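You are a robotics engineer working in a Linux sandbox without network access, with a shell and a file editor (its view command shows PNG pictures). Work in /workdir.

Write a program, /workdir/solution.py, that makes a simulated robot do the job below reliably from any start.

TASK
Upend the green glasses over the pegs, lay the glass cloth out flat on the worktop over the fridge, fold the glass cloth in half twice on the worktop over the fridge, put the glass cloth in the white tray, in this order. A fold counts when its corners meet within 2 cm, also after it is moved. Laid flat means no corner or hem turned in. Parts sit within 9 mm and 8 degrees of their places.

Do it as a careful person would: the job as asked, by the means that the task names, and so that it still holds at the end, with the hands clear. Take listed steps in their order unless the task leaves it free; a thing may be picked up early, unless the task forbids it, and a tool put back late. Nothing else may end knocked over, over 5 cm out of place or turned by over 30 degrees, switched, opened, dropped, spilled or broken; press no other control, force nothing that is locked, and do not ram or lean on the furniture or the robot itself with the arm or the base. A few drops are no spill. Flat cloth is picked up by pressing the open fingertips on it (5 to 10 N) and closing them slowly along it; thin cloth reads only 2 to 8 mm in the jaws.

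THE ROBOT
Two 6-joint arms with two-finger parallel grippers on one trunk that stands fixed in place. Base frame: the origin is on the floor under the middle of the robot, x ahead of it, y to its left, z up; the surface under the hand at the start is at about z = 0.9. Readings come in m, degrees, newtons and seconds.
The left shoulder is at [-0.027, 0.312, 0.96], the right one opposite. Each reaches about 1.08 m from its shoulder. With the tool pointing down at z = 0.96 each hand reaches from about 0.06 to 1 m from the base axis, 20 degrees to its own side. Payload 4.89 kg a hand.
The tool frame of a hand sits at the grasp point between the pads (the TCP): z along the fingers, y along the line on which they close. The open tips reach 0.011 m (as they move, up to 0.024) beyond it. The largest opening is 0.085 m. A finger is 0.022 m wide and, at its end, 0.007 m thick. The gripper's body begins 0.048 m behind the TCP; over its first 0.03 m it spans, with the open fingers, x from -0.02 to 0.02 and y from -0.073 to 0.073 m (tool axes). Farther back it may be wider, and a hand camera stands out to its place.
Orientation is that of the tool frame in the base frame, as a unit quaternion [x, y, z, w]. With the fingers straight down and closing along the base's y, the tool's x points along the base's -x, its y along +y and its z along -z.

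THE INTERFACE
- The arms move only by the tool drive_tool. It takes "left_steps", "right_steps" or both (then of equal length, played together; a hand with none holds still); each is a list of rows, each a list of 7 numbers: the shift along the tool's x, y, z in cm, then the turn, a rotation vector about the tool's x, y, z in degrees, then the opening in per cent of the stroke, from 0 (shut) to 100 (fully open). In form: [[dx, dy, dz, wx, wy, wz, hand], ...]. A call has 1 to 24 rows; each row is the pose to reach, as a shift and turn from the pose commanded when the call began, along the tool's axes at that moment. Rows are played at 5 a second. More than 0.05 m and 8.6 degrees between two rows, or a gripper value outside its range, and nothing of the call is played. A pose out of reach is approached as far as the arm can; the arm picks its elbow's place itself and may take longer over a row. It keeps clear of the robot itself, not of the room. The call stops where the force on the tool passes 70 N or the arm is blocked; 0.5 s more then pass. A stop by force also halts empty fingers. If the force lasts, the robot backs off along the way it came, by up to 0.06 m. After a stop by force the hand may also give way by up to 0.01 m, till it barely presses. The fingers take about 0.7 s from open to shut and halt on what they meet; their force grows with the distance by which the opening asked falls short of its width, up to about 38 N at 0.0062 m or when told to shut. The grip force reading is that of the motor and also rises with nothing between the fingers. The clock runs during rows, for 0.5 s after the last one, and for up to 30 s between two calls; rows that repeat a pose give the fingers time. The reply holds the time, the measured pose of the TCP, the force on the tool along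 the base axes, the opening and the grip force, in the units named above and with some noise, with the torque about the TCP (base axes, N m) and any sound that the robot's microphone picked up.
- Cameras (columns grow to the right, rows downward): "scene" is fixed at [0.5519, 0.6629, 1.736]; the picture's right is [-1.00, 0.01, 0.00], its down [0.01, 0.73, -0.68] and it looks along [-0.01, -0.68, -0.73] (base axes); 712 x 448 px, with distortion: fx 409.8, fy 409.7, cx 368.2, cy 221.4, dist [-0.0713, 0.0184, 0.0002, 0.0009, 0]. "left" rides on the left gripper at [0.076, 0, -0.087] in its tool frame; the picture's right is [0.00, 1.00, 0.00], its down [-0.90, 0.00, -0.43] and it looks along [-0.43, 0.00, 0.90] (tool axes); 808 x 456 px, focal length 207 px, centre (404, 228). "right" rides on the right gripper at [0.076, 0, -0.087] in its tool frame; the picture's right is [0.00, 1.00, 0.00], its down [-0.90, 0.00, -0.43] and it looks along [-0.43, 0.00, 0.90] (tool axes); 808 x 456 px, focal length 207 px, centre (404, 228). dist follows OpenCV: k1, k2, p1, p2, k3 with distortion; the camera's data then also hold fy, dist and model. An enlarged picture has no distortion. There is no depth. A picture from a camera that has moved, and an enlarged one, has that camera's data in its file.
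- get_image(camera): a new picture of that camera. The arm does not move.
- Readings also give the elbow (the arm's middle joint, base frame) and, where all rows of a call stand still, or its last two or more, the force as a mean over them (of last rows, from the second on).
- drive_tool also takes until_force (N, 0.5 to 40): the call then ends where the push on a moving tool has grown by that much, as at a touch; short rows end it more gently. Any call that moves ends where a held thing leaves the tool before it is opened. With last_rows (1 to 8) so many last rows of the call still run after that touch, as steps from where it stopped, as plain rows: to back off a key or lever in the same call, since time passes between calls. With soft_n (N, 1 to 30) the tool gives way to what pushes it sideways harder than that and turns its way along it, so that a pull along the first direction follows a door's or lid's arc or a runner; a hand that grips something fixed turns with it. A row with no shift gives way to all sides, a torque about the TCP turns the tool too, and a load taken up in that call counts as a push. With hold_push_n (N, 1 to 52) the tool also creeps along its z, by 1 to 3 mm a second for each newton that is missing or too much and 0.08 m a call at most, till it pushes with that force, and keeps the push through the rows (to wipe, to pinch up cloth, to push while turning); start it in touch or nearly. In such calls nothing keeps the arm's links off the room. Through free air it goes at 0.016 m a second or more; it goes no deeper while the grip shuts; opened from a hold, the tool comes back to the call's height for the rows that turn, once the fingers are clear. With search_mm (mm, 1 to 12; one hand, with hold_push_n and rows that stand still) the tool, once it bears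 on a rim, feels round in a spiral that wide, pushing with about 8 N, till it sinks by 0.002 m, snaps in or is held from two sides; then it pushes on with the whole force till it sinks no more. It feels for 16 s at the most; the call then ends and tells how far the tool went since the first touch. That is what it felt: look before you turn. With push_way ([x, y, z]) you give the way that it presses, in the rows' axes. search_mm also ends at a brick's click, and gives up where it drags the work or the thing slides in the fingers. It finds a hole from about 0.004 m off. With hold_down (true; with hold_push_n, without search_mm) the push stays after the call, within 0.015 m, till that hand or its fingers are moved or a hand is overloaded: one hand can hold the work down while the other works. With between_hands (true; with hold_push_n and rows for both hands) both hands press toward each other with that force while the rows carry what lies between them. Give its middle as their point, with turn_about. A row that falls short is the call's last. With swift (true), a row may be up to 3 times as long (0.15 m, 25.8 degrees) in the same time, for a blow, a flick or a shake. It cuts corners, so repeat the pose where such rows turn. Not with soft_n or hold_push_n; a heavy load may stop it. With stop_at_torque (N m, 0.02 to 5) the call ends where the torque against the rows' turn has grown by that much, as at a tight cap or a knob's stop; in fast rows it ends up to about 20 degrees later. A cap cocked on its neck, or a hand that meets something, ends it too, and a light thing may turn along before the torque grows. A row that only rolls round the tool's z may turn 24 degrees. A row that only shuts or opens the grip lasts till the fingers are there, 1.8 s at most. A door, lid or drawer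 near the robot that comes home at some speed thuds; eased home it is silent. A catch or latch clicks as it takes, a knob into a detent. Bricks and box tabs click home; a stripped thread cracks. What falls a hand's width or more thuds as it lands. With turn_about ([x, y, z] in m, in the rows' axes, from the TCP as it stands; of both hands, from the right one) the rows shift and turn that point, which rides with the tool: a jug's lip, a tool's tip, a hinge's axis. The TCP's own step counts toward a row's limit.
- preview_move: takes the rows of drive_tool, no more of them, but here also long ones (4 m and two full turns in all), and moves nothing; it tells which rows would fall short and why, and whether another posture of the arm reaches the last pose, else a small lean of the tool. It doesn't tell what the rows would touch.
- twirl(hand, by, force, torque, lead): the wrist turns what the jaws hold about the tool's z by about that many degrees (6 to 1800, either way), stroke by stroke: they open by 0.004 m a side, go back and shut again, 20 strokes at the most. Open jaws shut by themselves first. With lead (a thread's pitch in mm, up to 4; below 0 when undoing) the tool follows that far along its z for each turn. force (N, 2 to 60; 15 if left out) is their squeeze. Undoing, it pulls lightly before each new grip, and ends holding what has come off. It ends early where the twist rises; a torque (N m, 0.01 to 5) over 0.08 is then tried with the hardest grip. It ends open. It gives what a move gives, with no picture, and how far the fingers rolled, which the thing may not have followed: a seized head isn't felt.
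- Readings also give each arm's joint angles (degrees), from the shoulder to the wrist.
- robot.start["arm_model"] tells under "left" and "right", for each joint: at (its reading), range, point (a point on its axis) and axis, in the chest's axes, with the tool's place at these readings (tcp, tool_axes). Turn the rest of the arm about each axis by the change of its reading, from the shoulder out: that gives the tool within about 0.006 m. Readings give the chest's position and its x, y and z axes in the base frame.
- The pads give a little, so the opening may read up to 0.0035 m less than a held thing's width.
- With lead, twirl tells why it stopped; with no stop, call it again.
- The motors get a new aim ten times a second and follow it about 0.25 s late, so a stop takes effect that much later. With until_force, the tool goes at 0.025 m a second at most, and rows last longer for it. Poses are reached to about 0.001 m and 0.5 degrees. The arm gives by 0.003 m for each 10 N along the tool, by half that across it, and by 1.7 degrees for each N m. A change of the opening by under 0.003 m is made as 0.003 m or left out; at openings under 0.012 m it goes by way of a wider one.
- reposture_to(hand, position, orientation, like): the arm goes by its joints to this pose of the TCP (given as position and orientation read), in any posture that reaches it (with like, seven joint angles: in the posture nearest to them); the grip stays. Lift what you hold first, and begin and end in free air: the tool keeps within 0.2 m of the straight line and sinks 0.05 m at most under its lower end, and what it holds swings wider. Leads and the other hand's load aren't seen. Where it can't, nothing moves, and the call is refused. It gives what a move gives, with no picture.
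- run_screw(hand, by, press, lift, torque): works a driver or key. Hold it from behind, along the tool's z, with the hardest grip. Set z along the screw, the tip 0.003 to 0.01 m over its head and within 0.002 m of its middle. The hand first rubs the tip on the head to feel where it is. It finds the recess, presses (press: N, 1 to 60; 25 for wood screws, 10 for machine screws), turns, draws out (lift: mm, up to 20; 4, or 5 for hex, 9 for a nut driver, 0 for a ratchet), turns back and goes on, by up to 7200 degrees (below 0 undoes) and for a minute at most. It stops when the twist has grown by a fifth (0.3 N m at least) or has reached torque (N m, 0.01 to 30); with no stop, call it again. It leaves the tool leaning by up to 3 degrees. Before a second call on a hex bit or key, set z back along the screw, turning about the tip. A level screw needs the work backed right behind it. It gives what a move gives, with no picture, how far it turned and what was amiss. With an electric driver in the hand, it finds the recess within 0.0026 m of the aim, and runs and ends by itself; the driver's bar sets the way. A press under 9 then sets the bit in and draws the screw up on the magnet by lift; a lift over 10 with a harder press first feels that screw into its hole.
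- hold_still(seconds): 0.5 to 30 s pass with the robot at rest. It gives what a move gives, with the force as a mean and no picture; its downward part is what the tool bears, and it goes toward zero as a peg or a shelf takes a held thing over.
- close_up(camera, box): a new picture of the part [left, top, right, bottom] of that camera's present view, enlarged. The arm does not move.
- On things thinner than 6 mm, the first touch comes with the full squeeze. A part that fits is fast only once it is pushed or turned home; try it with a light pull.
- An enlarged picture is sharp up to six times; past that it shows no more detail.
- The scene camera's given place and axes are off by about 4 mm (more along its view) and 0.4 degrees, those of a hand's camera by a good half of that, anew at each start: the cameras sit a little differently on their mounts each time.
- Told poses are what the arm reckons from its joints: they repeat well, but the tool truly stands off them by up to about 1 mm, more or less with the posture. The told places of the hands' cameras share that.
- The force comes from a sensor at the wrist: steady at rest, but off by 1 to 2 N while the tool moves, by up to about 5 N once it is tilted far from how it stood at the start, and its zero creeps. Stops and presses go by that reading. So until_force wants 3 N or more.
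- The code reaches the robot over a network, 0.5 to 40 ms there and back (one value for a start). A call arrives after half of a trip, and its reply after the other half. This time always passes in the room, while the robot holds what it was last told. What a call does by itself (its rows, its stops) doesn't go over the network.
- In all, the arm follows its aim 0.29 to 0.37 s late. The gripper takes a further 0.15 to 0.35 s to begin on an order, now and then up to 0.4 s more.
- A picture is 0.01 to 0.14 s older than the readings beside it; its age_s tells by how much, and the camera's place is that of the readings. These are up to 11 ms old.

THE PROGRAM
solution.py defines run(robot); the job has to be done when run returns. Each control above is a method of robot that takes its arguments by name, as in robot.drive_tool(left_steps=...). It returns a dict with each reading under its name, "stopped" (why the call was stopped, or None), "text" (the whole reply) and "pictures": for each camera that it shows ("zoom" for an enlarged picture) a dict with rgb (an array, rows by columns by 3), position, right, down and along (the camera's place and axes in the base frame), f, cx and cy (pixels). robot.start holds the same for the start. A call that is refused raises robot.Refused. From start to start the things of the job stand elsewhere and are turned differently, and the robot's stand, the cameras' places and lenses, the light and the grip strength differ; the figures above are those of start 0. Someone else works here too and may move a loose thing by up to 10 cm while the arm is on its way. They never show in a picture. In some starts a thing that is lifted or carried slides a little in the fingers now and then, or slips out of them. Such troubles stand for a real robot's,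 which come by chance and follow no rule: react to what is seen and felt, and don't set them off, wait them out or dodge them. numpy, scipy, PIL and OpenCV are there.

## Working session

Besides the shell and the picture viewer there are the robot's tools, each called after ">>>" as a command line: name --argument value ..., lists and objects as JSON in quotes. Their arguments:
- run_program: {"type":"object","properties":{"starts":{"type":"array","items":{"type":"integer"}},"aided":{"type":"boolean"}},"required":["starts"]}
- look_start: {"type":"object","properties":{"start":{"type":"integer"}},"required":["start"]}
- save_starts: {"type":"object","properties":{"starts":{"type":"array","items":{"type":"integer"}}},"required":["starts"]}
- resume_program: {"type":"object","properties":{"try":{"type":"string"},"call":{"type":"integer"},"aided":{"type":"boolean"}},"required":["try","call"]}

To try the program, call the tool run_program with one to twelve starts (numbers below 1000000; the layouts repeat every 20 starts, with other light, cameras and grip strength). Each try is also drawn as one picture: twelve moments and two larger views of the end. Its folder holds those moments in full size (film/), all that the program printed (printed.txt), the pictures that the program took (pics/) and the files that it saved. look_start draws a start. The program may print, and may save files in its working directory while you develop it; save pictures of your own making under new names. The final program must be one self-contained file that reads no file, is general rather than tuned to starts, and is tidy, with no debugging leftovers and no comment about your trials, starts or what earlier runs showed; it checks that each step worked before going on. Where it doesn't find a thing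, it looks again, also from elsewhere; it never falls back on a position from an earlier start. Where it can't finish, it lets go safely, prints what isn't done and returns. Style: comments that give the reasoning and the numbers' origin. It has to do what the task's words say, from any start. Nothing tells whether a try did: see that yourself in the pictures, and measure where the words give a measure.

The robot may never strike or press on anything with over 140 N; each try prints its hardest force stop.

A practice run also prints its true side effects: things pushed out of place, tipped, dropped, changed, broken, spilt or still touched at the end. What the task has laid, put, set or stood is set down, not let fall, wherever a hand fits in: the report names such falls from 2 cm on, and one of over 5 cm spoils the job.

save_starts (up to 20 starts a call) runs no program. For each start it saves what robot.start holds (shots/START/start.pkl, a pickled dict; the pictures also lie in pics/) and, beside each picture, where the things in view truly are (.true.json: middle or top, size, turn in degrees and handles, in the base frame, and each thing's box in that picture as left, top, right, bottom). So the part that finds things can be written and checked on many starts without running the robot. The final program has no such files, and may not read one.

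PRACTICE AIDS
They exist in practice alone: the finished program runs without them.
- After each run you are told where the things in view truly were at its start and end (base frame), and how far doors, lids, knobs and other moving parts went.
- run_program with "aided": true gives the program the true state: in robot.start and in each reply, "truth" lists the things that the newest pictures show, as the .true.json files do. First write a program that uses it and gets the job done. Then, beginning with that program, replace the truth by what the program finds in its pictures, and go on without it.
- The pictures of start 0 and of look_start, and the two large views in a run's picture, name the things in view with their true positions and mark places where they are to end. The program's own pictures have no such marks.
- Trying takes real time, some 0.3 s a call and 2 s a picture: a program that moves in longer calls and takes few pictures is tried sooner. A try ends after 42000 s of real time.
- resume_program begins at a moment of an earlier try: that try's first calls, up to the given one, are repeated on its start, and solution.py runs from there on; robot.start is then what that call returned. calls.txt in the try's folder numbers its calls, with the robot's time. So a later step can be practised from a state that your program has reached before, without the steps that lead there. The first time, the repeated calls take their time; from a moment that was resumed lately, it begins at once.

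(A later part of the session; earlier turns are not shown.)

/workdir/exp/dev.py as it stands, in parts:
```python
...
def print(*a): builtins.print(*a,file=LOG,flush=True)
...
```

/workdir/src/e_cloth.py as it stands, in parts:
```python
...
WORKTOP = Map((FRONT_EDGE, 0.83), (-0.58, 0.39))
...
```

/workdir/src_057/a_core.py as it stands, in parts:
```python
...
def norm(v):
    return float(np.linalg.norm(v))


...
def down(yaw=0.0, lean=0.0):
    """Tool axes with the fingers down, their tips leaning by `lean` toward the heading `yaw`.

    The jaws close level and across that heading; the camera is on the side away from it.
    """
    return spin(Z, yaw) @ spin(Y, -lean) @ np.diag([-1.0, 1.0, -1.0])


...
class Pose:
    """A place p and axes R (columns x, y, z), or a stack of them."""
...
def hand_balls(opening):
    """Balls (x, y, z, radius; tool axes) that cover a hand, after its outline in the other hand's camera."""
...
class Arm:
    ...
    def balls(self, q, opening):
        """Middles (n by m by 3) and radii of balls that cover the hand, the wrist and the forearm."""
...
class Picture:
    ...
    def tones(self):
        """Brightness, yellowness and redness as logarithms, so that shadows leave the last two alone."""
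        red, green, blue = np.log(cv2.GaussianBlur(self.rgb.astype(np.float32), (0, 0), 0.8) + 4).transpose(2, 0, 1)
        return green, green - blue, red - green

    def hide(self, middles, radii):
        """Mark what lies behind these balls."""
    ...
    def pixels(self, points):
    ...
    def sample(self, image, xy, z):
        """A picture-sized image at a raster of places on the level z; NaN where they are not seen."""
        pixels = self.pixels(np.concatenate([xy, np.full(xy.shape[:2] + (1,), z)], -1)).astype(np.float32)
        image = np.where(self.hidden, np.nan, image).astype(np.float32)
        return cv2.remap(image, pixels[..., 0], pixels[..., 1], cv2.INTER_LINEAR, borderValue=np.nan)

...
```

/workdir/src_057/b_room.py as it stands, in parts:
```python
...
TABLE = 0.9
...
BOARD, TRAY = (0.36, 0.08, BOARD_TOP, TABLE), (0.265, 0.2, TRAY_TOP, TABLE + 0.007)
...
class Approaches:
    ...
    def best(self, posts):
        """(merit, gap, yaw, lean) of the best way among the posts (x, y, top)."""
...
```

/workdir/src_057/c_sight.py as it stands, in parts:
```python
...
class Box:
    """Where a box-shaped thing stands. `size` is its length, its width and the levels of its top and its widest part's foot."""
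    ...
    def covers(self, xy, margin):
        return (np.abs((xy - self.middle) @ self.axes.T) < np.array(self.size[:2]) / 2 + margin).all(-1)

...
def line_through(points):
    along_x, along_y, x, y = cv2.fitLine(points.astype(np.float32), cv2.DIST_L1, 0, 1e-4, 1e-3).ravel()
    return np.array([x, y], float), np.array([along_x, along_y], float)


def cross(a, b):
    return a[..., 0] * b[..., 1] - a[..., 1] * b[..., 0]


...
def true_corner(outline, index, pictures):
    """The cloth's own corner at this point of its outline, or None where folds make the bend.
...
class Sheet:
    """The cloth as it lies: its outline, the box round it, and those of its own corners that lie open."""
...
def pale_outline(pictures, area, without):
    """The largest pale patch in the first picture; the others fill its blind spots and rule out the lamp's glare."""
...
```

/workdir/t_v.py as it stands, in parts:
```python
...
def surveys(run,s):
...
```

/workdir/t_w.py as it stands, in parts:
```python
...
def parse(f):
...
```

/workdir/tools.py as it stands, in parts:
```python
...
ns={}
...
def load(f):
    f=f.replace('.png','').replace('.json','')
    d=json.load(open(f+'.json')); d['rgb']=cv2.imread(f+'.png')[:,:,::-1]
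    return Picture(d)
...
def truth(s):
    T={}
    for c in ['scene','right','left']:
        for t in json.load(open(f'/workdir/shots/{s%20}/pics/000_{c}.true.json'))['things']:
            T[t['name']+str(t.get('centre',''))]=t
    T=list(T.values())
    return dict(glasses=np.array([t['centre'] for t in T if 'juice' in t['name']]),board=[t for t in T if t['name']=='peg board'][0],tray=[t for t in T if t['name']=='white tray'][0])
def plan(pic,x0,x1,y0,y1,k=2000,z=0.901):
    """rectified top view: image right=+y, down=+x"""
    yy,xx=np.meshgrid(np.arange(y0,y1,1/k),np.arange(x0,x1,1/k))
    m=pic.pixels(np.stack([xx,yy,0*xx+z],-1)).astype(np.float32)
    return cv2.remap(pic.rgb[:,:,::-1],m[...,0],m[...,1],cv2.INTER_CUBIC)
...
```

```bash
cd /workdir && grep -v "dent\|curl\|tip\|over \|line" runs/060_start122/log.txt | cut -c1-210 | head -70
```

```text
== flat
   S 0.424 (175,206,221,270) (422,-290)83L103 (608,-201)135S84 (334,-139)-12S56
344 survey L(571,211,336)w0.0 R(560,-230,326)w0.0 T 0.45 (423,-295,1) (609,-204,3) (642,-84,1) (363,-156,1) D 304 251
   option False (0, 180) 27 0.05
362 pinched L(580,-173,1)w2.9 R(429,-253,2)w2.4 T 0.44 (425,-265,1) (591,-188,1) (647,-80,1) (363,-156,1) D 289 230
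   span 0.364 [-0.3 -0.1 -0.7] [ 0.  -0.1  0.6]
378 hang L(499,245,360)w2.9 R(500,-125,360)w0.4 T 0.17 (524,322,14) (508,247,344) (438,314,144) (489,296,1) D 156 347
385 laid L(352,240,8)w2.9 R(349,-121,8)w0.4 T 0.34 (631,149,1) (367,245,4) (442,325,1) (462,279,1) D 258 101
   S 0.319 (250,341,49,234) (549,155)100S71 (630,150)64S38 (460,376)-91S41
392 survey L(570,209,336)w0.0 R(560,-230,325)w0.0 T 0.34 (631,149,1) (380,256,2) (441,325,1) (462,279,1) D 259 85
   option False (0, 180) 121 0.032
404 pinched L(467,324,2)w3.6 R(550,190,9)w4.0 T 0.28 (610,145,1) (393,264,3) (441,321,1) (465,278,1) D 244 73
   span 0.144 [-0.9 -8.5  0.2] [ 0.7  7.7 -0.4]
411 hang L(500,136,358)w3.2 R(501,-13,357)w4.0 T 0.15 (511,-61,293) (419,98,289) (483,149,351) (510,-32,201) D 220 181
419 laid L(351,178,9)w3.2 R(352,25,11)w4.0 T 0.2 (430,-32,17) (324,141,2) (335,188,2) (484,0,8) G 63 48 all 240
   S 0.201 (179,167,225,82) (488,5)177S45 (483,92)-149L47
428 survey L(571,213,336)w0.0 R(561,-232,330)w0.0 T 0.24 (426,-31,12) (322,142,1) (346,192,4) (486,4,7) G 70 56 all 237
   mishap stopped in row 6 (left hand): the held thing left  437
   S 0.234 (150,182,99,275) (525,-13)171S61 (514,87)-152S44 (383,207)-131L49
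444 survey L(568,211,335)w0.0 R(560,-232,330)w0.0 T 0.27 (467,-40,3) (321,139,2) (343,177,3) (525,-12,7) G 65 44 all 262
454 shoved L(497,11,3)w85.6 R(560,-232,330)w0.0 T 0.28 (528,-45,5) (326,130,2) (365,162,5) (583,-15,10) G 63 51 all 295
   S 0.263 (148,228,163,220) (316,69)33S57 (490,-62)80S82 (585,-16)166S61 (392,206)-104L55
459 survey L(567,208,334)w0.0 R(560,-232,330)w0.0 T 0.29 (528,-44,3) (326,130,2) (365,162,5) (583,-16,8) G 62 51 all 296
   option True (0, 0) 122 0.084
474 pinched L(384,162,4)w4.0 R(493,-25,3)w2.9 T 0.25 (519,-47,22) (328,145,2) (375,165,14) (583,-40,8) G 66 52 all 315
   span 0.26 [-0.5 -2.5 -0.4] [0.3 1.8 0. ]
484 hang L(500,194,357)w3.6 R(500,-73,357)w2.9 T 0.17 (536,-102,368) (498,194,243) (494,188,367) (533,-138,308) D 293 340
491 laid L(351,231,8)w4.0 R(350,-30,9)w2.9 T 0.25 (363,-72,23) (415,228,35) (345,226,18) (402,-99,4) G 51 72 all 330
   S 0.245 (324,47,340,95) (404,-96)106S67 (474,1)173L64
501 survey L(570,210,336)w0.0 R(560,-230,326)w0.0 T 0.28 (371,-71,26) (443,218,8) (351,240,10) (404,-98,4) G 48 95 all 342
510 shoved L(448,8,3)w85.6 R(560,-230,326)w0.0 T 0.28 (431,-68,37) (443,225,9) (351,238,10) (451,-94,4) G 47 93 all 347
   S 0.256 (340,136,286,94) (442,226)-160S54
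516 survey L(567,210,334)w0.0 R(560,-230,326)w0.0 T 0.28 (436,-79,18) (443,225,9) (351,238,10) (456,-96,4) G 30 93 all 350
   option False (0, 0) 97 0.096
534 pinched L(419,213,1)w5.3 R(453,-68,1)w2.4 T 0.24 (451,-66,43) (448,226,3) (361,235,13) (456,-89,22) G 32 88 all 338
   span 0.38 [-0.9 -1.8 -0.2] [ 0.2  1.7 -0.1]
545 hang L(499,253,356)w5.3 R(498,-133,357)w2.4 T 0.19 (497,-129,398) (499,283,355) (466,143,346) (497,-154,378) D 279 438
552 laid L(352,251,8)w4.8 R(349,-129,9)w2.4 T 0.24 (348,-126,51) (351,281,7) (345,148,1) (348,-151,30) D 279 433
   S 0.242 (422,141,393,15) (321,-142)57S74 (457,-104)141S73
561 survey L(571,210,336)w0.0 R(560,-230,326)w0.0 T 0.27 (328,-125,28) (365,280,1) (345,148,1) (323,-145,11) D 275 427
   option True (0, 0) 102 0.096
581 pinched L(362,256,-0)w7.2 R(434,-81,2)w5.3 T 0.24 (357,-129,16) (373,277,1) (348,155,3) (335,-144,4) D 284 423
   span 0.382 [-1.  -1.4 -1.1] [-0.1  1.9  0.6]
588 hang L(499,254,358)w4.3 R(498,-134,357)w4.8 T 0.17 (480,-129,280) (502,271,355) (475,147,345) (529,-134,253) D 284 419
595 laid L(351,251,8)w4.3 R(349,-132,9)w4.8 T 0.29 (373,-139,1) (354,268,5) (317,147,6) (419,-155,9) D 291 428
   S 0.3 (388,108,422,27) (414,-157)105L40 (462,58)-156L57
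602 survey L(570,210,336)w0.0 R(560,-230,326)w0.0 T 0.34 (377,-140,2) (355,266,1) (315,149,1) (416,-155,3) D 296 425
610 shoved L(454,31,2)w86.4 R(559,-230,326)w0.0 T 0.35 (391,-142,3) (367,255,1) (347,141,17) (473,-153,1) D 287 422
   S 0.332 (369,157,409,16) (318,-119)35S46 (474,-154)114L72 (520,61)-151L59
617 survey L(570,210,335)w0.0 R(560,-230,326)w0.0 T 0.36 (391,-142,3) (367,255,1) (346,141,17) (475,-152,1) D 287 421
   option False (0, 180) 80 0.044
633 pinched L(484,44,2)w5.3 R(460,-113,1)w2.4 T 0.35 (392,-144,2) (367,255,1) (350,139,17) (466,-131,1) D 286 398
   span 0.185 [-1.1 -2.5 -1.1] [0.2 1.8 0. ]
640 hang L(501,155,356)w2.9 R(502,-36,357)w2.4 T 0.14 (481,-72,140) (478,225,107) (469,163,227) (504,-44,336) D 251 354
647 laid L(350,193,10)w2.9 R(350,7,8)w2.4 T 0.46 (522,-39,1) (487,268,1) (418,196,1) (360,-12,3) D 257 307
   S 0.45 (279,209,327,192) (310,-28)45L87 (520,-38)131L86
654 survey L(569,210,336)w0.0 R(561,-230,325)w0.0 T 0.48 (522,-39,1) (487,268,1) (418,196,1) (361,-16,3) D 257 311
663 shoved L(518,34,1)w86.4 R(561,-230,325)w0.0 T 0.47 (580,-39,1) (487,268,1) (435,191,1) (425,-21,3) D 272 296
   S 0.454 (260,212,335,204) (582,-35)130L60
668 survey L(569,211,332)w0.0 R(561,-230,325)w0.0 T 0.47 (585,-33,1) (487,268,1) (435,191,1) (425,-23,3) D 270 298
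   option False (0, 0) 101 0.096
686 pinched L(511,269,0)w4.0 R(565,-14,1)w3.6 T 0.42 (581,-30,10) (497,258,1) (436,189,1) (444,-24,3) D 263 287
   span 0.305 [-0.8 -2.1 -0.3] [0.1 1.3 0.4]
693 hang L(500,216,356)w3.6 R(500,-95,357)w3.6 T 0.13 (500,-115,364) (506,200,345) (539,134,169) (459,-75,103) D 319 369
700 laid L(350,213,9)w3.6 R(350,-92,9)w3.6 T 0.46 (348,-112,16) (360,197,3) (496,156,38) (508,-71,1) D 307 306
   S 0.469 (329,216,305,177) (336,-107)65S42 (505,233)-126S83
707 survey L(569,210,336)w0.0 R(560,-230,326)w0.0 T 0.49 (348,-115,20) (364,192,11) (497,155,36) (508,-71,1) D 309 300
   option False (0, 180) 65 0.063
722 pinched L(483,196,4)w7.2 R(373,-78,1)w2.4 T 0.43 (356,-102,1) (373,194,14) (472,174,24) (491,-68,1) D 300 288
   span 0.335 [-0.8 -1.7 -1.1] [0.1 1.3 0.1]
```

```bash
cd /workdir && cat tools.py t_z3.py t_y6.py; ls runs | tail -40 | tr '\n' ' '; ls runs/060_start122 runs/060_start122/pics | head -30; head -c 600 runs/060_start122/pics/$(ls runs/060_start122/pics | grep json | head -1); nproc; free -g
```

```text
import json,glob,pickle,sys,cv2,numpy as np
ns={}
for f in sorted(glob.glob('/workdir/src/*.py')): exec(compile(open(f).read(),f,'exec'),ns)
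globals().update({k:v for k,v in ns.items() if not k.startswith('__')})
def load(f):
    f=f.replace('.png','').replace('.json','')
    d=json.load(open(f+'.json')); d['rgb']=cv2.imread(f+'.png')[:,:,::-1]
    return Picture(d)
def draw(im,pic,pts,col=(0,255,255),k=1,closed=True):
    px=(pic.pixels(pts)+0.5)*k-0.5
    cv2.polylines(im,[np.round(px*16).astype(np.int32)],closed,col,1,cv2.LINE_AA,4)
def ring(c,r,n=40):
    a=np.linspace(0,2*np.pi,n,endpoint=False); return np.array(c)+r*np.c_[np.cos(a),np.sin(a),0*a]
def big(pic,k=2):
    return cv2.resize(pic.rgb[:,:,::-1],None,fx=k,fy=k,interpolation=cv2.INTER_CUBIC)
def truth(s):
    T={}
    for c in ['scene','right','left']:
        for t in json.load(open(f'/workdir/shots/{s%20}/pics/000_{c}.true.json'))['things']:
            T[t['name']+str(t.get('centre',''))]=t
    T=list(T.values())
    return dict(glasses=np.array([t['centre'] for t in T if 'juice' in t['name']]),board=[t for t in T if t['name']=='peg board'][0],tray=[t for t in T if t['name']=='white tray'][0])
def plan(pic,x0,x1,y0,y1,k=2000,z=0.901):
    """rectified top view: image right=+y, down=+x"""
    yy,xx=np.meshgrid(np.arange(y0,y1,1/k),np.arange(x0,x1,1/k))
    m=pic.pixels(np.stack([xx,yy,0*xx+z],-1)).astype(np.float32)
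    return cv2.remap(pic.rgb[:,:,::-1],m[...,0],m[...,1],cv2.INTER_CUBIC)
def pics(run,kind=''):
    return [f for f in sorted(glob.glob(f'/workdir/runs/{run:03d}_*/pics/*{kind}*.png'),key=lambda f:int(f.split('/')[-1].split('_')[0]))]
from t_pics import *
from t_dry3 import *
def sheet_at(run,s,i,sec='flat'):
    d=f'runs/{run:03d}_start{s}'; e=[e for e in parse(d+'/log.txt') if e['sec']==sec and e['n']=='survey'][i]
    ps=[load(f) for f in near(d,e['t']-1.2,e['t']+.6)[:2]]; t=truth(s)['tray']; tr=Box(TRAY,*t['centre'][:2],t.get('turn',t.get('yaw')))
    return Sheet(pale_outline(ps,WORKTOP,tr.covers(WORKTOP.xy,.035)),ps),e
def posts(s):
    b=truth(s)['board']; bx=Box(BOARD,*b['centre'][:2],b.get('turn',b.get('yaw'))); return [(*bx.peg(j),1.056) for j in range(5)]
if __name__=='__main__':
  for run,s in ((58,118),(58,122),(56,103),(58,113)):
    S,e=sheet_at(run,s,1); R,B,W=fresh(); W.posts=posts(s)
    P=sorted(W.open_pairs(S),key=lambda p:-p[0]); m,a,b=P[0]; print(s,[round(p[0],1) for p in P],a.p,b.p)
    grip=PLEAT
    for lha in (True,False):
      for flips in itertools.product((0,180),repeat=2):
            corners = dict(zip(SIDES, (a, b) if lha else (b, a)))
            yaws = {side: wrapped(corners[side].heading + grip[0] + flip) for side, flip in zip(SIDES, flips)}
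            hem = Hem({side: corner.p + grip[1] * corner.inward for side, corner in corners.items()}, {})
            turn = abs(wrapped(bearing(a.p - b.p) + (-90 if lha else 90)))
            if turn>120: continue
            for side, corner, back in zip(SIDES, corners.values(), (180, 0)):
                hem.twists[side] = yaws[side] - hem.line - wrapped(corner.edge(corner is a) + back - hem.line)
            rise = [hem.poses(hem.middle + share * (HANGING[:2] - hem.middle), up * HANGING[2], hem.line + turn * (90 - hem.line))
                    for share, up, turn in ((0, 0.17, 0), (0.5, 0.45, 0.1), (0.8, 0.72, 0.55), (1, 1, 1))]
            onward = by_side(rise + W.draping(hem, 0.175)[::3])
            ways = {side: W.approach(corners[side], yaws[side], grip)[::3] + onward[side] for side in SIDES}
            print('  ',lha,flips,round(hem.half,3),round(hem.line),[round(B.room({s:w[:n] for s,w in ways.items()},grip[2],W.posts),3) for n in range(1,9)])
# top views of all surveys of the flat stage of one start, with true corners
from t_pics import *
from t_v import load,plan
d=f'runs/{int(sys.argv[1]):03d}_start{sys.argv[2]}'; ims=[]; k=int(sys.argv[4]) if len(sys.argv)>4 else 440
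L=[e for e in parse(d+'/log.txt') if e['sec']=='flat' and e['n']=='survey']
for i in eval(sys.argv[3]):
    if i>=len(L): break
    e=L[i]; a,b=[load(f) for f in near(d,e['t']-1.2,e['t']+.6)[:2]]
    im=plan(a,.27,.8,-.26,.37,k=k); cv2.putText(im,f"{i}:{e['t']}",(3,14),0,.5,(0,255,255),1)
    for j,c in enumerate(e['C']): cv2.putText(im,str(j),(int((c[1]/1000+.26)*k)-4,int((c[0]/1000-.27)*k)+4),0,.45,(0,255,0),1)
    ims.append(im)
n=1400//ims[0].shape[1]; ims+=[ims[0]*0]*(-len(ims)%n)
cv2.imwrite('v/a.png',np.vstack([np.hstack(ims[i:i+n]) for i in range(0,len(ims),n)]))
054_start83 055_start84 055_start85 055_start86 055_start87 055_start88 055_start89 055_start90 055_start91 055_start96 055_start97 055_start98 055_start99 056_start100 056_start101 056_start102 056_start103 056_start104 056_start105 056_start106 056_start107 056_start108 056_start109 056_start110 056_start111 057_start88 058_start112 058_start113 058_start114 058_start115 058_start116 058_start117 058_start118 058_start119 058_start120 058_start121 058_start122 058_start123 059_start118 060_start122 runs/060_start122:
calls.txt
film
film.png
log.txt
pics
printed.txt
solution.py
truth.jsonl

runs/060_start122/pics:
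211_scene.json
211_scene.png
213_zoom.json
213_zoom.png
214_zoom.json
214_zoom.png
215_scene.json
215_scene.png
218_left.json
218_left.png
219_right.json
219_right.png
221_left.json
221_left.png
222_right.json
222_right.png
226_scene.json
226_scene.png
230_scene.json
{"position": [0.5917, 0.9565, 1.9283], "right": [-0.999, 0.0451, 0.0], "down": [0.0306, 0.6773, -0.7351], "along": [-0.0332, -0.7344, -0.678], "f": 563.4, "cx": 368.2, "cy": 221.4, "fy": 563.2, "dist": [-0.0713, 0.0184, 0.0002, 0.0009, 0], "model": "radial", "age_s": 0.131}2
               total        used        free      shared  buff/cache   available
Mem:               3           0           3           0           0           3
Swap:              0           0           0
```

```bash
cd /workdir && cat t_pics.py; sed -n 1,30p t_v.py; head -5 runs/060_start122/calls.txt; sed -n 208,230p runs/060_start122/calls.txt | cut -c1-150; for r in 039 042 050 051 054 055 056 058 059 060; do echo $r $(cat runs/${r}_*/log.txt | grep -c " survey L"); done
```

```text
# t_pics.py run section label-regex offset-range starts : montage of the pictures taken near a logged moment
from t_w import *
import cv2,os
def calls(d): return [(int(l.split()[0]),float(l.split()[1]),l.split()[3]) for l in open(d+'/calls.txt') if l[0].isdigit()]
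def near(d,t0,t1,kind='zoom'):
    F=sorted(glob.glob(d+'/pics/*.png'),key=lambda f:int(f.split('/')[-1].split('_')[0]))[3:]
    T=[t for n,t,name in calls(d) if name in('close_up','get_image')]
    return [f for f,t in zip(F,T[len(T)-len(F):]) if t0<=t<=t1 and re.search(kind,f.split('/')[-1])]
def moment(d,sec,n,i=0):
    L=[e for e in parse(d+'/log.txt') if e['sec']==sec and e['n'].startswith(n)]
    return L[i] if -len(L)<=i<len(L) else None
def montage(rows,out='v/a.png',w=320):
    R=[]
    for name,F in rows:
        ims=[cv2.resize(cv2.imread(f) if isinstance(f,str) else f,(w,int(w*456/808)),interpolation=cv2.INTER_AREA) for f in F]
        if ims: cv2.putText(ims[0],name,(3,14),0,.5,(0,255,255),1)
        R.append(ims)
    k=max(map(len,R)); blank=np.zeros((int(w*456/808),w,3),np.uint8)
    cv2.imwrite(out,np.vstack([np.hstack(r+[blank]*(k-len(r))) for r in R]))
if __name__=='__main__':
    run,sec,n,i,a,b=sys.argv[1:7]; rows=[]
    for s in sys.argv[7].split(','):
        d=f'runs/{int(run):03d}_start{s}'; e=moment(d,sec,n,int(i))
        if e: rows.append((s,near(d,e['t']+float(a),e['t']+float(b),sys.argv[9] if len(sys.argv)>9 else 'zoom')))
    montage(rows,w=int(sys.argv[8]) if len(sys.argv)>8 else 320)
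from tools import *
import re
def surveys(run,s):
    F=[f for f in sorted(glob.glob(f'runs/{run:03d}_start{s}/pics/*_zoom.png'),key=lambda f:int(f.split('/')[-1].split('_')[0]))]
    out=[]
    for a,b in zip(F,F[1:]):
        na,nb=[int(f.split('/')[-1].split('_')[0]) for f in (a,b)]
        if nb==na+1:
            pa,pb=load(a),load(b)
            if pa.p[1]>0.15 and pb.p[1]<0 and pa.K[0,0]<400 and pb.K[0,0]<400:
                for p,side in ((pa,0),(pb,1)):
                    R=down(); h=Pose(p.p-R@np.array([.076,0,-.087]),R); balls=hand_balls(0); p.hide(h.p+balls[:,:3]@h.R.T,balls[:,3]+.006)
                out.append((na,pa,pb))
    return out
def sheet(a,b,s):
    t=truth(s)['tray']; tray=Box(TRAY,*t['centre'][:2],0)
    return Sheet(pale_outline([a,b],WORKTOP,tray.covers(WORKTOP.xy,.035)),[a,b])
def view(a,b,S=None,x=(.3,.84),y=(-.2,.39),k=1000,ym=.1):
    im=np.hstack([plan(b,*x,y[0],ym,k=k),plan(a,*x,ym,y[1],k=k)])
    if S:
        for c in S.corners: cv2.circle(im,(int((c.p[1]-y[0])*k),int((c.p[0]-x[0])*k)),10,(255,0,0),1)
    return im
if __name__=='__main__':
    rows=[]
    for s,i in ((1,2),(5,2),(13,2),(14,2),(5,4),(13,5)):
        n,a,b=surveys(37,s)[i]; S=sheet(a,b,s); print(s,n,round(S.area/.1408,3),len(S.corners),S.is_flat())
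        im=view(a,b,S,x=(.3,.78)); cv2.putText(im,f's{s} #{n}',(4,14),0,.5,(0,255,255),1); rows.append(im)
    cv2.imwrite('v/a.png',np.vstack([np.hstack(rows[:3]),np.hstack(rows[3:])]))
1 3.6 s drive_tool
2 5.9 s drive_tool
3 5.9 s close_up
4 8.2 s drive_tool
5 8.2 s close_up
208 397.1 s get_image
209 398.7 s drive_tool
210 403.6 s drive_tool
211 403.6 s get_image
212 409.1 s drive_tool
213 410.2 s drive_tool
214 411.4 s drive_tool
215 411.4 s get_image
216 416.9 s drive_tool
217 418.6 s drive_tool
218 418.6 s get_image
219 422.9 s drive_tool
220 424.5 s drive_tool
221 427.6 s drive_tool
222 427.6 s close_up
223 427.6 s close_up
224 428.0 s get_image
225 431.8 s drive_tool
226 433.7 s drive_tool
227 435.6 s drive_tool
228 437.2 s drive_tool
229 438.2 s hold_still
230 439.9 s drive_tool
039 74
042 74
050 67
051 106
054 147
055 119
056 158
058 175
059 17
060 29
```

```bash
cd /workdir && cat t_w.py | head -30; cat > t_c1.py <<'E'
# dataset of corner candidates from all surveys of the flat stage
from tools import *
import re,os
ns['print']=lambda *a:None; ns['mm']=lambda p:''
def calls(d): return [(int(l.split()[0]),float(l.split()[1]),l.split()[3]) for l in open(d+'/calls.txt') if l[0].isdigit()]
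def survey_list(d):
    F=[f for f in sorted(glob.glob(d+'/pics/*.png'),key=lambda f:int(f.split('/')[-1].split('_')[0])) if not f.split('/')[-1].startswith('000_')]
    T=[t for n,t,name in calls(d) if name in('close_up','get_image')]
    FT=list(zip(F,T[len(T)-len(F):])) if len(T)>=len(F) else []
    out=[]
    for l in open(d+'/log.txt'):
        m=re.match(r'(\d+) survey L.* T ([\d.]+) (\(.*?\)) (\(.*?\)) (\(.*?\)) (\(.*?\))',l)
        if not m: continue
        t=int(m.group(1)); C=np.array([eval(m.group(i)) for i in (3,4,5,6)])/1000
        fs=[f for f,tt in FT if t-1.2<=tt<=t+.6 and 'zoom' in f][:2]
        if len(fs)==2: out.append((t,float(m.group(2)),C,fs))
    return out
def pair(fs):
    ps=[load(f) for f in fs]
    hands=[Pose(p.p-down()@np.array([.076,0,-.087]),down()) for p in ps]; balls=hand_balls(0)
    for p in ps:
        for h in hands: p.hide(h.p+balls[:,:3]@h.R.T,balls[:,3]+.006)
    return ps
def sheet_of(fs,s):
    ps=pair(fs); t=truth(s)['tray']; tr=Box(TRAY,*t['centre'][:2],t.get('turn',t.get('yaw')))
    o=pale_outline(ps,WORKTOP,tr.covers(WORKTOP.xy,.035))
    return None if o is None else Sheet(o,ps)
if __name__=='__main__':
    D=[]
    for d in sorted(glob.glob('runs/0[3-6]*_start*')):
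        r=int(d[5:8]); s=int(d.split('start')[1])
        if r<39 or not os.path.exists(d+'/log.txt'): continue
        for t,op,C,fs in survey_list(d):
            if op>.93 or op<.12: continue
            if max(norm(C[0]-C[3]),norm(C[1]-C[2]))<.04: continue
            p=load(fs[0])
            if abs(p.p[1]-.21)>.02 or p.K[0,0]>400: continue
            D.append((d,s,t,op,C,fs))
    pickle.dump(D,open('v/surveys.pkl','wb')); print(len(D))
E
python t_c1.py
```

```text
# whole-run table: corners at the key moments (mm)
import re,sys,glob,numpy as np
np.set_printoptions(linewidth=220)
def parse(f):
    out=[]; sec='glass'
    for l in open(f):
        if l.startswith('== '): sec=l[3:].strip(); continue
        m=re.match(r'(\d+) (.*?) L\((.*?)\)w([\d.]+) R\((.*?)\)w([\d.]+)(?: T ([\d.]+) (.*))?',l)
        if m:
            C=np.array([[int(v) for v in c.split(',')] for c in re.findall(r'\((.*?)\)',m[8])]) if m[8] else None
            out.append(dict(sec=sec,t=int(m[1]),n=m[2],L=np.array(eval(m[3])),wl=float(m[4]),R=np.array(eval(m[5])),wr=float(m[6]),open=m[7],C=C))
        elif l.startswith('   '): out.append(dict(sec=sec,n='#',text=l.strip(),C=None))
    return out
def v(p): return '('+','.join(f'{x:.0f}' for x in p)+')'
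if __name__=='__main__':
    for d in sorted(glob.glob(f'runs/{int(sys.argv[1]):03d}_*')):
        P=parse(d+'/log.txt'); print('==',d[-8:])
        for sec in sys.argv[2].split(','):
            for e in P:
                if e['sec']!=sec: continue
                if len(sys.argv)>3 and not re.search(sys.argv[3],e['n']+' '+e.get('text','')): continue
                if e['n']=='#': print('     ',e['text'][:150])
                else: print(' ',e['t'],e['n'],v(e['L']),e['wl'],v(e['R']),e['wr'],'|',e['open'],*(map(v,e['C']) if e['C'] is not None else []))
472
```

```bash
cd /workdir && cat > t_c2.py <<'E'
# candidates with rectified redness patches
from t_c1 import *
D=pickle.load(open('v/surveys.pkl','rb')); out=[]
steps=np.arange(-0.01,0.09,0.001)
for k,(d,s,t,op,C,fs) in enumerate(D):
    S=sheet_of(fs,s)
    if S is None: continue
    o=S.outline
    ahead, behind = np.roll(o, -18, 0) - o, np.roll(o, 18, 0) - o
    bend = np.arctan2(cross(ahead, behind), (ahead * behind).sum(1)) % (2 * math.pi)
    sharp = np.flatnonzero((bend < math.radians(130)) & (bend == ndimage.minimum_filter1d(bend, 41, mode="wrap")))
    for i in sharp:
        point, reach = o[i], np.arange(7, 36)
        lines = [line_through(o[(i + q * reach) % len(o)]) for q in (1, -1)]
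        u, v = [way * np.sign(way @ (on - point)) for on, way in lines]
        angle = math.degrees(math.atan2(cross(u, v), u @ v))
        if not 62 < angle < 118: continue
        meet = lines[0][0] + u * cross(lines[1][0] - lines[0][0], v) / cross(u, v)
        if norm(meet - point) > 0.011: continue
        c=true_corner(o,i,S.pictures)
        dist=np.linalg.norm(C[:,:2]-meet,axis=1); j=dist.argmin()
        patch=meet+steps[:,None,None]*u+steps[None,:,None]*v
        ps=sorted(S.pictures,key=lambda p:norm(p.p[:2]-point))
        reds=[p.sample(p.tones[2],patch,TABLE+.002) for p in ps]
        px=ps[0].pixels(np.concatenate([patch,np.full(patch.shape[:2]+(1,),TABLE+.002)],-1)).astype(np.float32)
        rgb=cv2.remap(ps[0].rgb,px[...,0],px[...,1],cv2.INTER_LINEAR)
        edges = [o[(i + q * np.arange(7, 90)) % len(o)] - meet for q in (1, -1)]
        free = min((edge @ way)[np.cumsum(np.abs(cross(edge, way)) > 0.007) == 0].max(initial=0) for edge, way in zip(edges, (u, v)))
        out.append(dict(k=k,d=d,t=t,op=op,p=meet,angle=angle,old=None if c is None else c.long_first,free=free,dist=dist[j],j=j,z=C[j,2],reds=[r.astype(np.float16) for r in reds],rgb=rgb))
pickle.dump(out,open('v/cands.pkl','wb'))
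T=[c for c in out if c['dist']<.015]; F=[c for c in out if c['dist']>.03]
print(len(out),'true',len(T),sum(c['old'] is not None for c in T),'false',len(F),sum(c['old'] is not None for c in F))
E
time python t_c2.py
```

```text
1718 true 1025 754 false 558 218
real	1m20.184s
user	1m7.102s
sys	0m8.821s
```

```bash
cd /workdir && cat > t_c3.py <<'E'
import pickle,numpy as np,cv2
O=pickle.load(open('v/cands.pkl','rb')); rng=np.random.default_rng(0)
T=[c for c in O if c['dist']<.015 and c['op']<.7]; F=[c for c in O if c['dist']>.03 and c['old'] is not None]; 
TA=[c for c in T if c['old'] is not None]; TR=[c for c in T if c['old'] is None]
print(len(TA),len(TR),len(F))
def row(L,n=14):
    return np.hstack([np.pad(L[i]['rgb'][:,:,::-1],((1,1),(1,1),(0,0))) for i in rng.choice(len(L),n,replace=False)])
sep=np.full((6,102*14,3),255,np.uint8)
cv2.imwrite('v/a.png',np.vstack([row(TA),row(TA),row(TA),sep,row(TR),row(TR),sep,row(F),row(F),row(F)]))
E
python t_c3.py
```

```text
566 251 218
```

View /workdir/v/a.png

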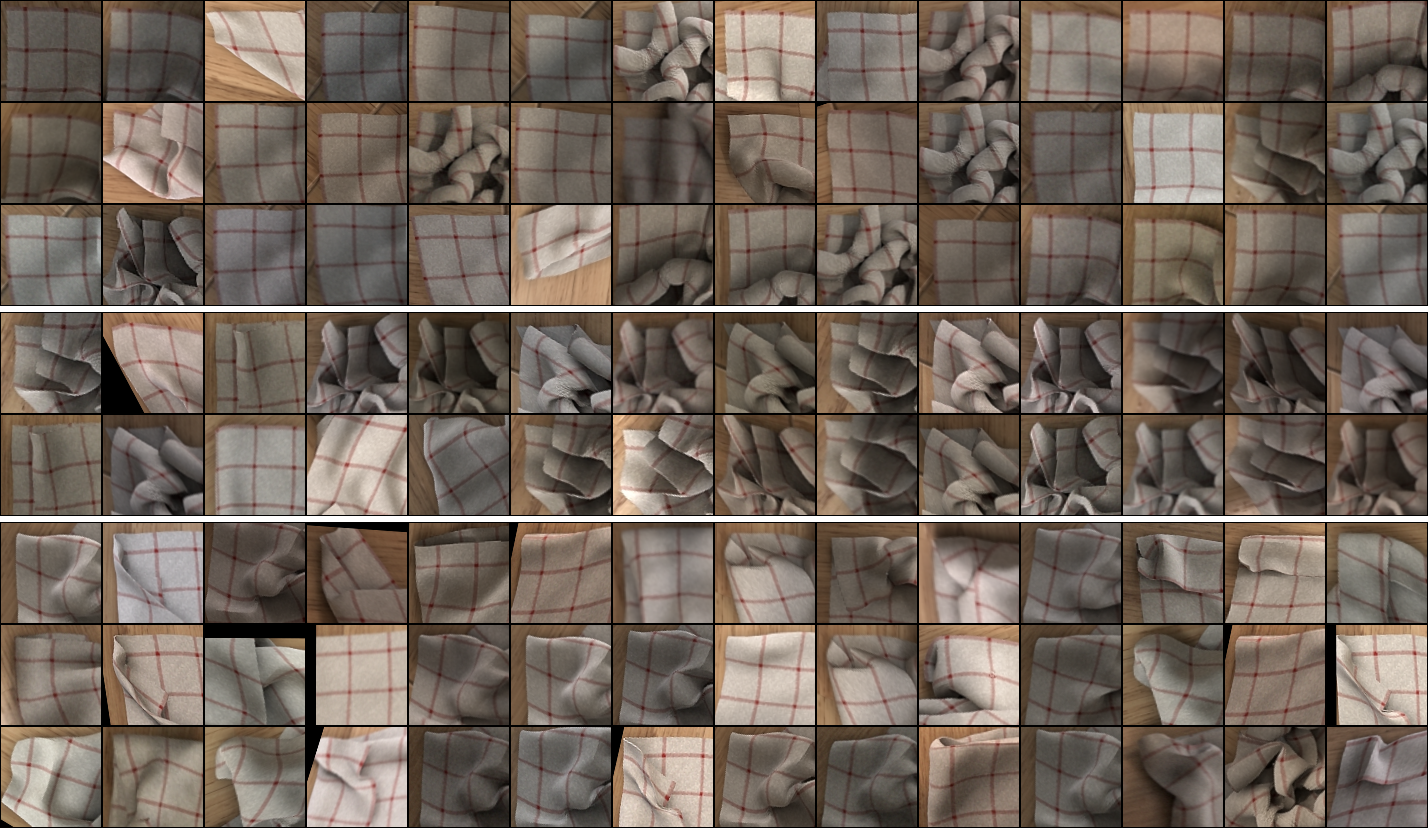

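```bash
cd /workdir && cat > t_c4.py <<'E'
import pickle,numpy as np,cv2
from scipy import ndimage
O=pickle.load(open('v/cands.pkl','rb')); steps=np.arange(-0.01,0.09,0.001)
def score(c,hi=.05,tol=.005,sig=.002):
    m=(steps>.0055)&(steps<hi); st=steps[m]
    for r in c['reds']:
        red=r.astype(np.float32)[m][:,m]
        if np.isnan(red).any(): continue
        red=red-red.mean(); red/=np.linalg.norm(red)+1e-9; best=(-1,None,0,0)
        line=lambda o: np.exp(-.5*(((st-o+.02)%.04-.02)/sig)**2)
        for lf in (True,False):
            for a in np.arange(-tol,tol+1e-4,.001):
                for b in np.arange(-tol,tol+1e-4,.001):
                    t=line((.02 if lf else .04)+a)[:,None]+line((.04 if lf else .02)+b)[None]
                    t=t-t.mean(); s=(t*red).sum()/np.linalg.norm(t)
                    if s>best[0]: best=(s,lf,a,b)
        return best
    return (-1,None,0,0)
if __name__=='__main__':
  for c in O: c['s']=score(c)
  pickle.dump(O,open('v/cands.pkl','wb'))
  T=[c for c in O if c['dist']<.015 and c['old'] is not None and c['free']>.03]; F=[c for c in O if c['dist']>.03 and c['old'] is not None and c['free']>.03]
  TR=[c for c in O if c['dist']<.015 and c['old'] is None and c['free']>.03]; FR=[c for c in O if c['dist']>.03 and c['old'] is None and c['free']>.03]
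  bins=np.arange(0,1.01,.1)
  for n,L in (('T',T),('F',F),('TR',TR),('FR',FR)): print(n,len(L),np.histogram([c['s'][0] for c in L],bins)[0])
  G=[c for c in T if c['s'][0]>.7]
  for j in range(4):
    H=[c for c in G if c['j']==j]; print(j,len(H),[ (lf,len(K),np.round(1000*np.percentile([c['s'][2:] for c in K],[5,50,95],axis=0).T,0).tolist()) for lf in (True,False) for K in [[c for c in H if c['s'][1]==lf]] if K])
E
time python t_c4.py
```

```text
T 751 [  0   2  14  45 113  52  41  60 123 301]
F 217 [ 0  3 18 25 45 54 37 21 11  3]
TR 266 [ 3 32 68 70 68 16  3  0  0  0]
FR 283 [ 5 35 80 79 33 36  8  2  0  0]
0 145 [(True, 129, [[-5.0, 1.0, 5.0], [-5.0, 0.0, 5.0]]), (False, 16, [[-4.0, -2.0, 1.0], [-2.0, 2.0, 3.0]])]
1 155 [(True, 7, [[-4.0, -3.0, -2.0], [-2.0, -1.0, 4.0]]), (False, 148, [[-5.0, 0.0, 5.0], [-5.0, -2.0, 3.0]])]
2 86 [(True, 29, [[-5.0, -2.0, 1.0], [-5.0, -4.0, 2.0]]), (False, 57, [[-5.0, -3.0, -2.0], [-5.0, -1.0, 3.0]])]
3 98 [(True, 79, [[-5.0, 0.0, 5.0], [-5.0, -2.0, 3.0]]), (False, 19, [[-5.0, -3.0, -1.0], [-5.0, 0.0, 2.0]])]
real	0m11.548s
user	0m11.323s
sys	0m0.197s
```

```bash
cd /workdir && cat > t_c5.py <<'E'
from t_w import *
for d in sorted(glob.glob('runs/05[4-9]_*')):
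    P=[e for e in parse(d+'/log.txt') if e['sec']=='flat' and e['n']!='#']
    if not P: continue
    i=[k for k,e in enumerate(P) if e['n']=='hang']
    if not i: continue
    pin=[e for e in P[:i[0]] if e['n']=='pinched']; S=[e for e in P[i[0]:] if e['n']=='survey']
    allP=parse(d+'/log.txt'); nf=[k for k,e in enumerate(allP) if e['sec']=='fold1']; ns=sum(e['n']=='survey' for e in allP[:nf[0]]) if nf else -1
    p=pin[-1]; tab=lambda h:round(min(np.linalg.norm((p['C']-p[h])[:,:2],axis=1)))
    print(d[5:8],d[14:].ljust(3),' '.join(f"{e['wl']}/{e['wr']}" for e in pin).ljust(24),'tab',tab('L'),tab('R'),'|',*[f"{e['open']} z{v(e['C'][:,2])}" for e in S[:2]],'surveys',ns)
E
python t_c5.py
```

```text
054 72  2.8/2.0                  tab 19 15 | 0.8 z(3,2,1,1) 1.0 z(1,1,1,1) surveys 8
054 73  3.5/2.0                  tab 23 14 | 0.75 z(4,3,1,1) 1.0 z(1,1,1,1) surveys 6
054 74  2.4/2.0                  tab 18 18 | 0.7 z(1,2,1,1) 0.97 z(1,1,1,1) surveys 7
054 75  4.0/10.4                 tab 19 15 | 0.73 z(1,2,1,1) 0.99 z(1,1,1,1) surveys 7
054 76  2.4/2.0                  tab 17 15 | 0.81 z(3,3,1,1) 1.0 z(4,1,1,1) surveys 10
054 77  3.5/2.4                  tab 22 14 | 0.71 z(3,5,1,1) 0.99 z(2,1,1,1) surveys 11
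054 78  2.8/2.1                  tab 19 17 | 0.8 z(3,2,1,1) 0.99 z(2,1,1,1) surveys 7
054 79  3.6/2.3                  tab 23 11 | 0.74 z(3,2,1,1) 0.99 z(1,1,1,1) surveys 7
054 80  3.5/0.0 3.5/2.9          tab 19 17 | 0.71 z(3,2,1,1) 0.97 z(1,18,1,1) surveys 7
054 81  3.9/2.8                  tab 17 15 | 0.69 z(4,2,1,1) 0.99 z(1,1,1,1) surveys 7
054 82  2.7/1.9                  tab 19 16 | 0.8 z(13,2,1,1) 1.0 z(1,1,1,1) surveys 9
054 83  3.2/2.0                  tab 18 13 | 0.73 z(3,2,1,1) 1.0 z(1,1,1,1) surveys 6
055 84  2.8/2.0                  tab 18 16 | 0.8 z(10,2,1,1) 1.0 z(2,1,1,1) surveys 6
055 85  3.5/2.0                  tab 23 16 | 0.81 z(3,2,1,1) 1.0 z(1,1,1,1) surveys 6
055 86  2.5/2.0                  tab 17 11 | 0.84 z(5,3,1,1) 0.99 z(1,1,1,1) surveys 6
055 87  2.4/2.4                  tab 19 16 | 0.76 z(2,3,1,1) 0.99 z(1,1,1,1) surveys 6
055 89  2.8/1.9                  tab 17 14 | 0.77 z(1,2,1,1) 0.98 z(1,1,1,1) surveys 12
055 90  2.4/1.2 2.4/3.2          tab 20 24 | 0.76 z(3,3,1,1) 1.0 z(1,1,1,1) surveys 7
055 91  2.3/2.0                  tab 24 16 | 0.83 z(4,6,1,1) 1.0 z(4,1,1,1) surveys 6
055 96  2.5/2.0                  tab 22 22 | 0.81 z(3,4,1,1) 1.0 z(9,1,1,1) surveys 6
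055 97  2.0/2.0                  tab 18 16 | 0.83 z(3,2,1,1) 1.0 z(2,1,1,1) surveys 6
055 98  2.1/0.0 2.1/8.3          tab 19 19 | 0.74 z(5,3,1,1) 0.99 z(3,1,1,1) surveys 8
055 99  2.7/1.2 2.7/2.4          tab 19 19 | 0.73 z(8,2,1,1) 0.99 z(1,1,1,1) surveys 6
056 100 2.0/0.7 2.0/2.4          tab 13 17 | 0.24 z(314,5,1,96) 0.3 z(3,3,1,10) surveys -1
056 101 2.7/0.0 2.7/2.7          tab 18 22 | 0.74 z(2,2,1,1) 0.98 z(4,1,1,1) surveys 6
056 102 2.3/2.0                  tab 21 10 | 0.8 z(1,2,1,1) 1.0 z(4,1,1,1) surveys 6
056 103 2.9/3.2                  tab 9 11 | 0.61 z(3,9,1,3) 0.6 z(3,4,3,7) surveys -1
056 104 2.5/2.1                  tab 19 16 | 0.83 z(3,2,1,1) 1.0 z(3,1,1,1) surveys 6
056 105 3.2/1.9                  tab 19 13 | 0.79 z(1,4,1,1) 1.0 z(6,1,1,1) surveys 6
056 106 3.2/2.0                  tab 30 16 | 0.56 z(6,2,1,1) 0.37 z(1,21,1,14) surveys -1
056 107 2.0/2.0                  tab 21 16 | 0.8 z(2,4,1,1) 1.0 z(7,1,1,1) surveys 6
056 108 2.8/2.0                  tab 22 16 | 0.83 z(3,2,1,1) 1.0 z(1,1,1,1) surveys 6
056 109 2.3/2.0                  tab 17 18 | 0.74 z(2,2,1,1) 0.99 z(7,1,1,1) surveys 6
056 110 7.6/3.2                  tab 9 15 | 0.63 z(1,9,4,1) 0.74 z(2,1,4,1) surveys 22
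058 112 2.8/2.5                  tab 17 11 | 0.74 z(2,13,1,1) 0.98 z(7,1,1,1) surveys 12
058 113 3.1/2.1                  tab 19 14 | 0.8 z(4,2,1,1) 1.0 z(1,3,1,1) surveys 6
058 114 3.0/2.7                  tab 21 13 | 0.84 z(3,2,1,1) 1.0 z(1,1,1,1) surveys 6
058 115 2.9/1.9                  tab 23 13 | 0.8 z(4,2,1,1) 1.0 z(1,1,1,1) surveys 6
058 116 2.9/2.0                  tab 19 14 | 0.83 z(5,3,1,1) 1.0 z(1,1,1,1) surveys 6
058 117 2.4/0.8 2.4/5.9          tab 21 25 | 0.7 z(3,2,1,1) 0.98 z(1,1,1,1) surveys 12
058 118 2.6/6.4                  tab 15 8 | 0.49 z(1,1,1,31) 0.49 z(1,1,1,33) surveys 24
058 119 3.0/1.5                  tab 20 9 | 0.81 z(1,2,1,1) 1.0 z(1,5,1,1) surveys 6
058 120 2.6/2.0                  tab 17 14 | 0.81 z(3,2,1,1) 1.0 z(1,1,1,1) surveys 6
058 121 2.9/0.0 2.9/2.4          tab 12 15 | 0.74 z(2,2,1,1) 1.0 z(1,12,1,1) surveys 29
058 122 2.9/6.5                  tab 18 6 | 0.48 z(1,3,1,9) 0.43 z(19,1,2,11) surveys 11
058 123 2.5/2.5                  tab 20 14 | 0.81 z(3,3,1,1) 1.0 z(1,1,1,1) surveys 6
059 118 2.6/0.0 2.6/1.9          tab 17 13 | 0.76 z(4,2,1,1) 0.99 z(3,29,1,1) surveys 13
```

```bash
cd /workdir && cat > t_c6.py <<'E'
# top views of the surveys of one start, with true corners and the sheet's candidates
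from t_c1 import *
d=glob.glob(f'runs/{int(sys.argv[1]):03d}_start{sys.argv[2]}')[0]; s=int(sys.argv[2]); k=int(sys.argv[4]) if len(sys.argv)>4 else 400
L=survey_list(d); ims=[]
for i in eval(sys.argv[3]):
    if i>=len(L): break
    t,op,C,fs=L[i]; S=sheet_of(fs,s); a,b=pair(fs)
    im=np.hstack([plan(b,.27,.8,-.3,0,k=k),plan(a,.27,.8,0,.4,k=k)]); im=np.clip(im*(150/np.percentile(im,95)*1.35),0,255).astype(np.uint8)
    cv2.putText(im,f"{i}:{t}",(3,14),0,.5,(0,255,255),1); px=lambda p:(int((p[1]+.3)*k),int((p[0]-.27)*k))
    for j,c in enumerate(C): cv2.putText(im,str(j),(px(c)[0]-4,px(c)[1]+4),0,.45,(0,255,0),1)
    if S:
        for c in S.corners: cv2.circle(im,px(c.p),9,(255,0,0),1)
    ims.append(im)
n=1400//ims[0].shape[1]; ims+=[ims[0]*0]*(-len(ims)%n)
cv2.imwrite('v/a.png',np.vstack([np.hstack(ims[i:i+n]) for i in range(0,len(ims),n)]))
E
python t_c6.py 60 122 "range(0,25)"
```

```text
(no output)
```

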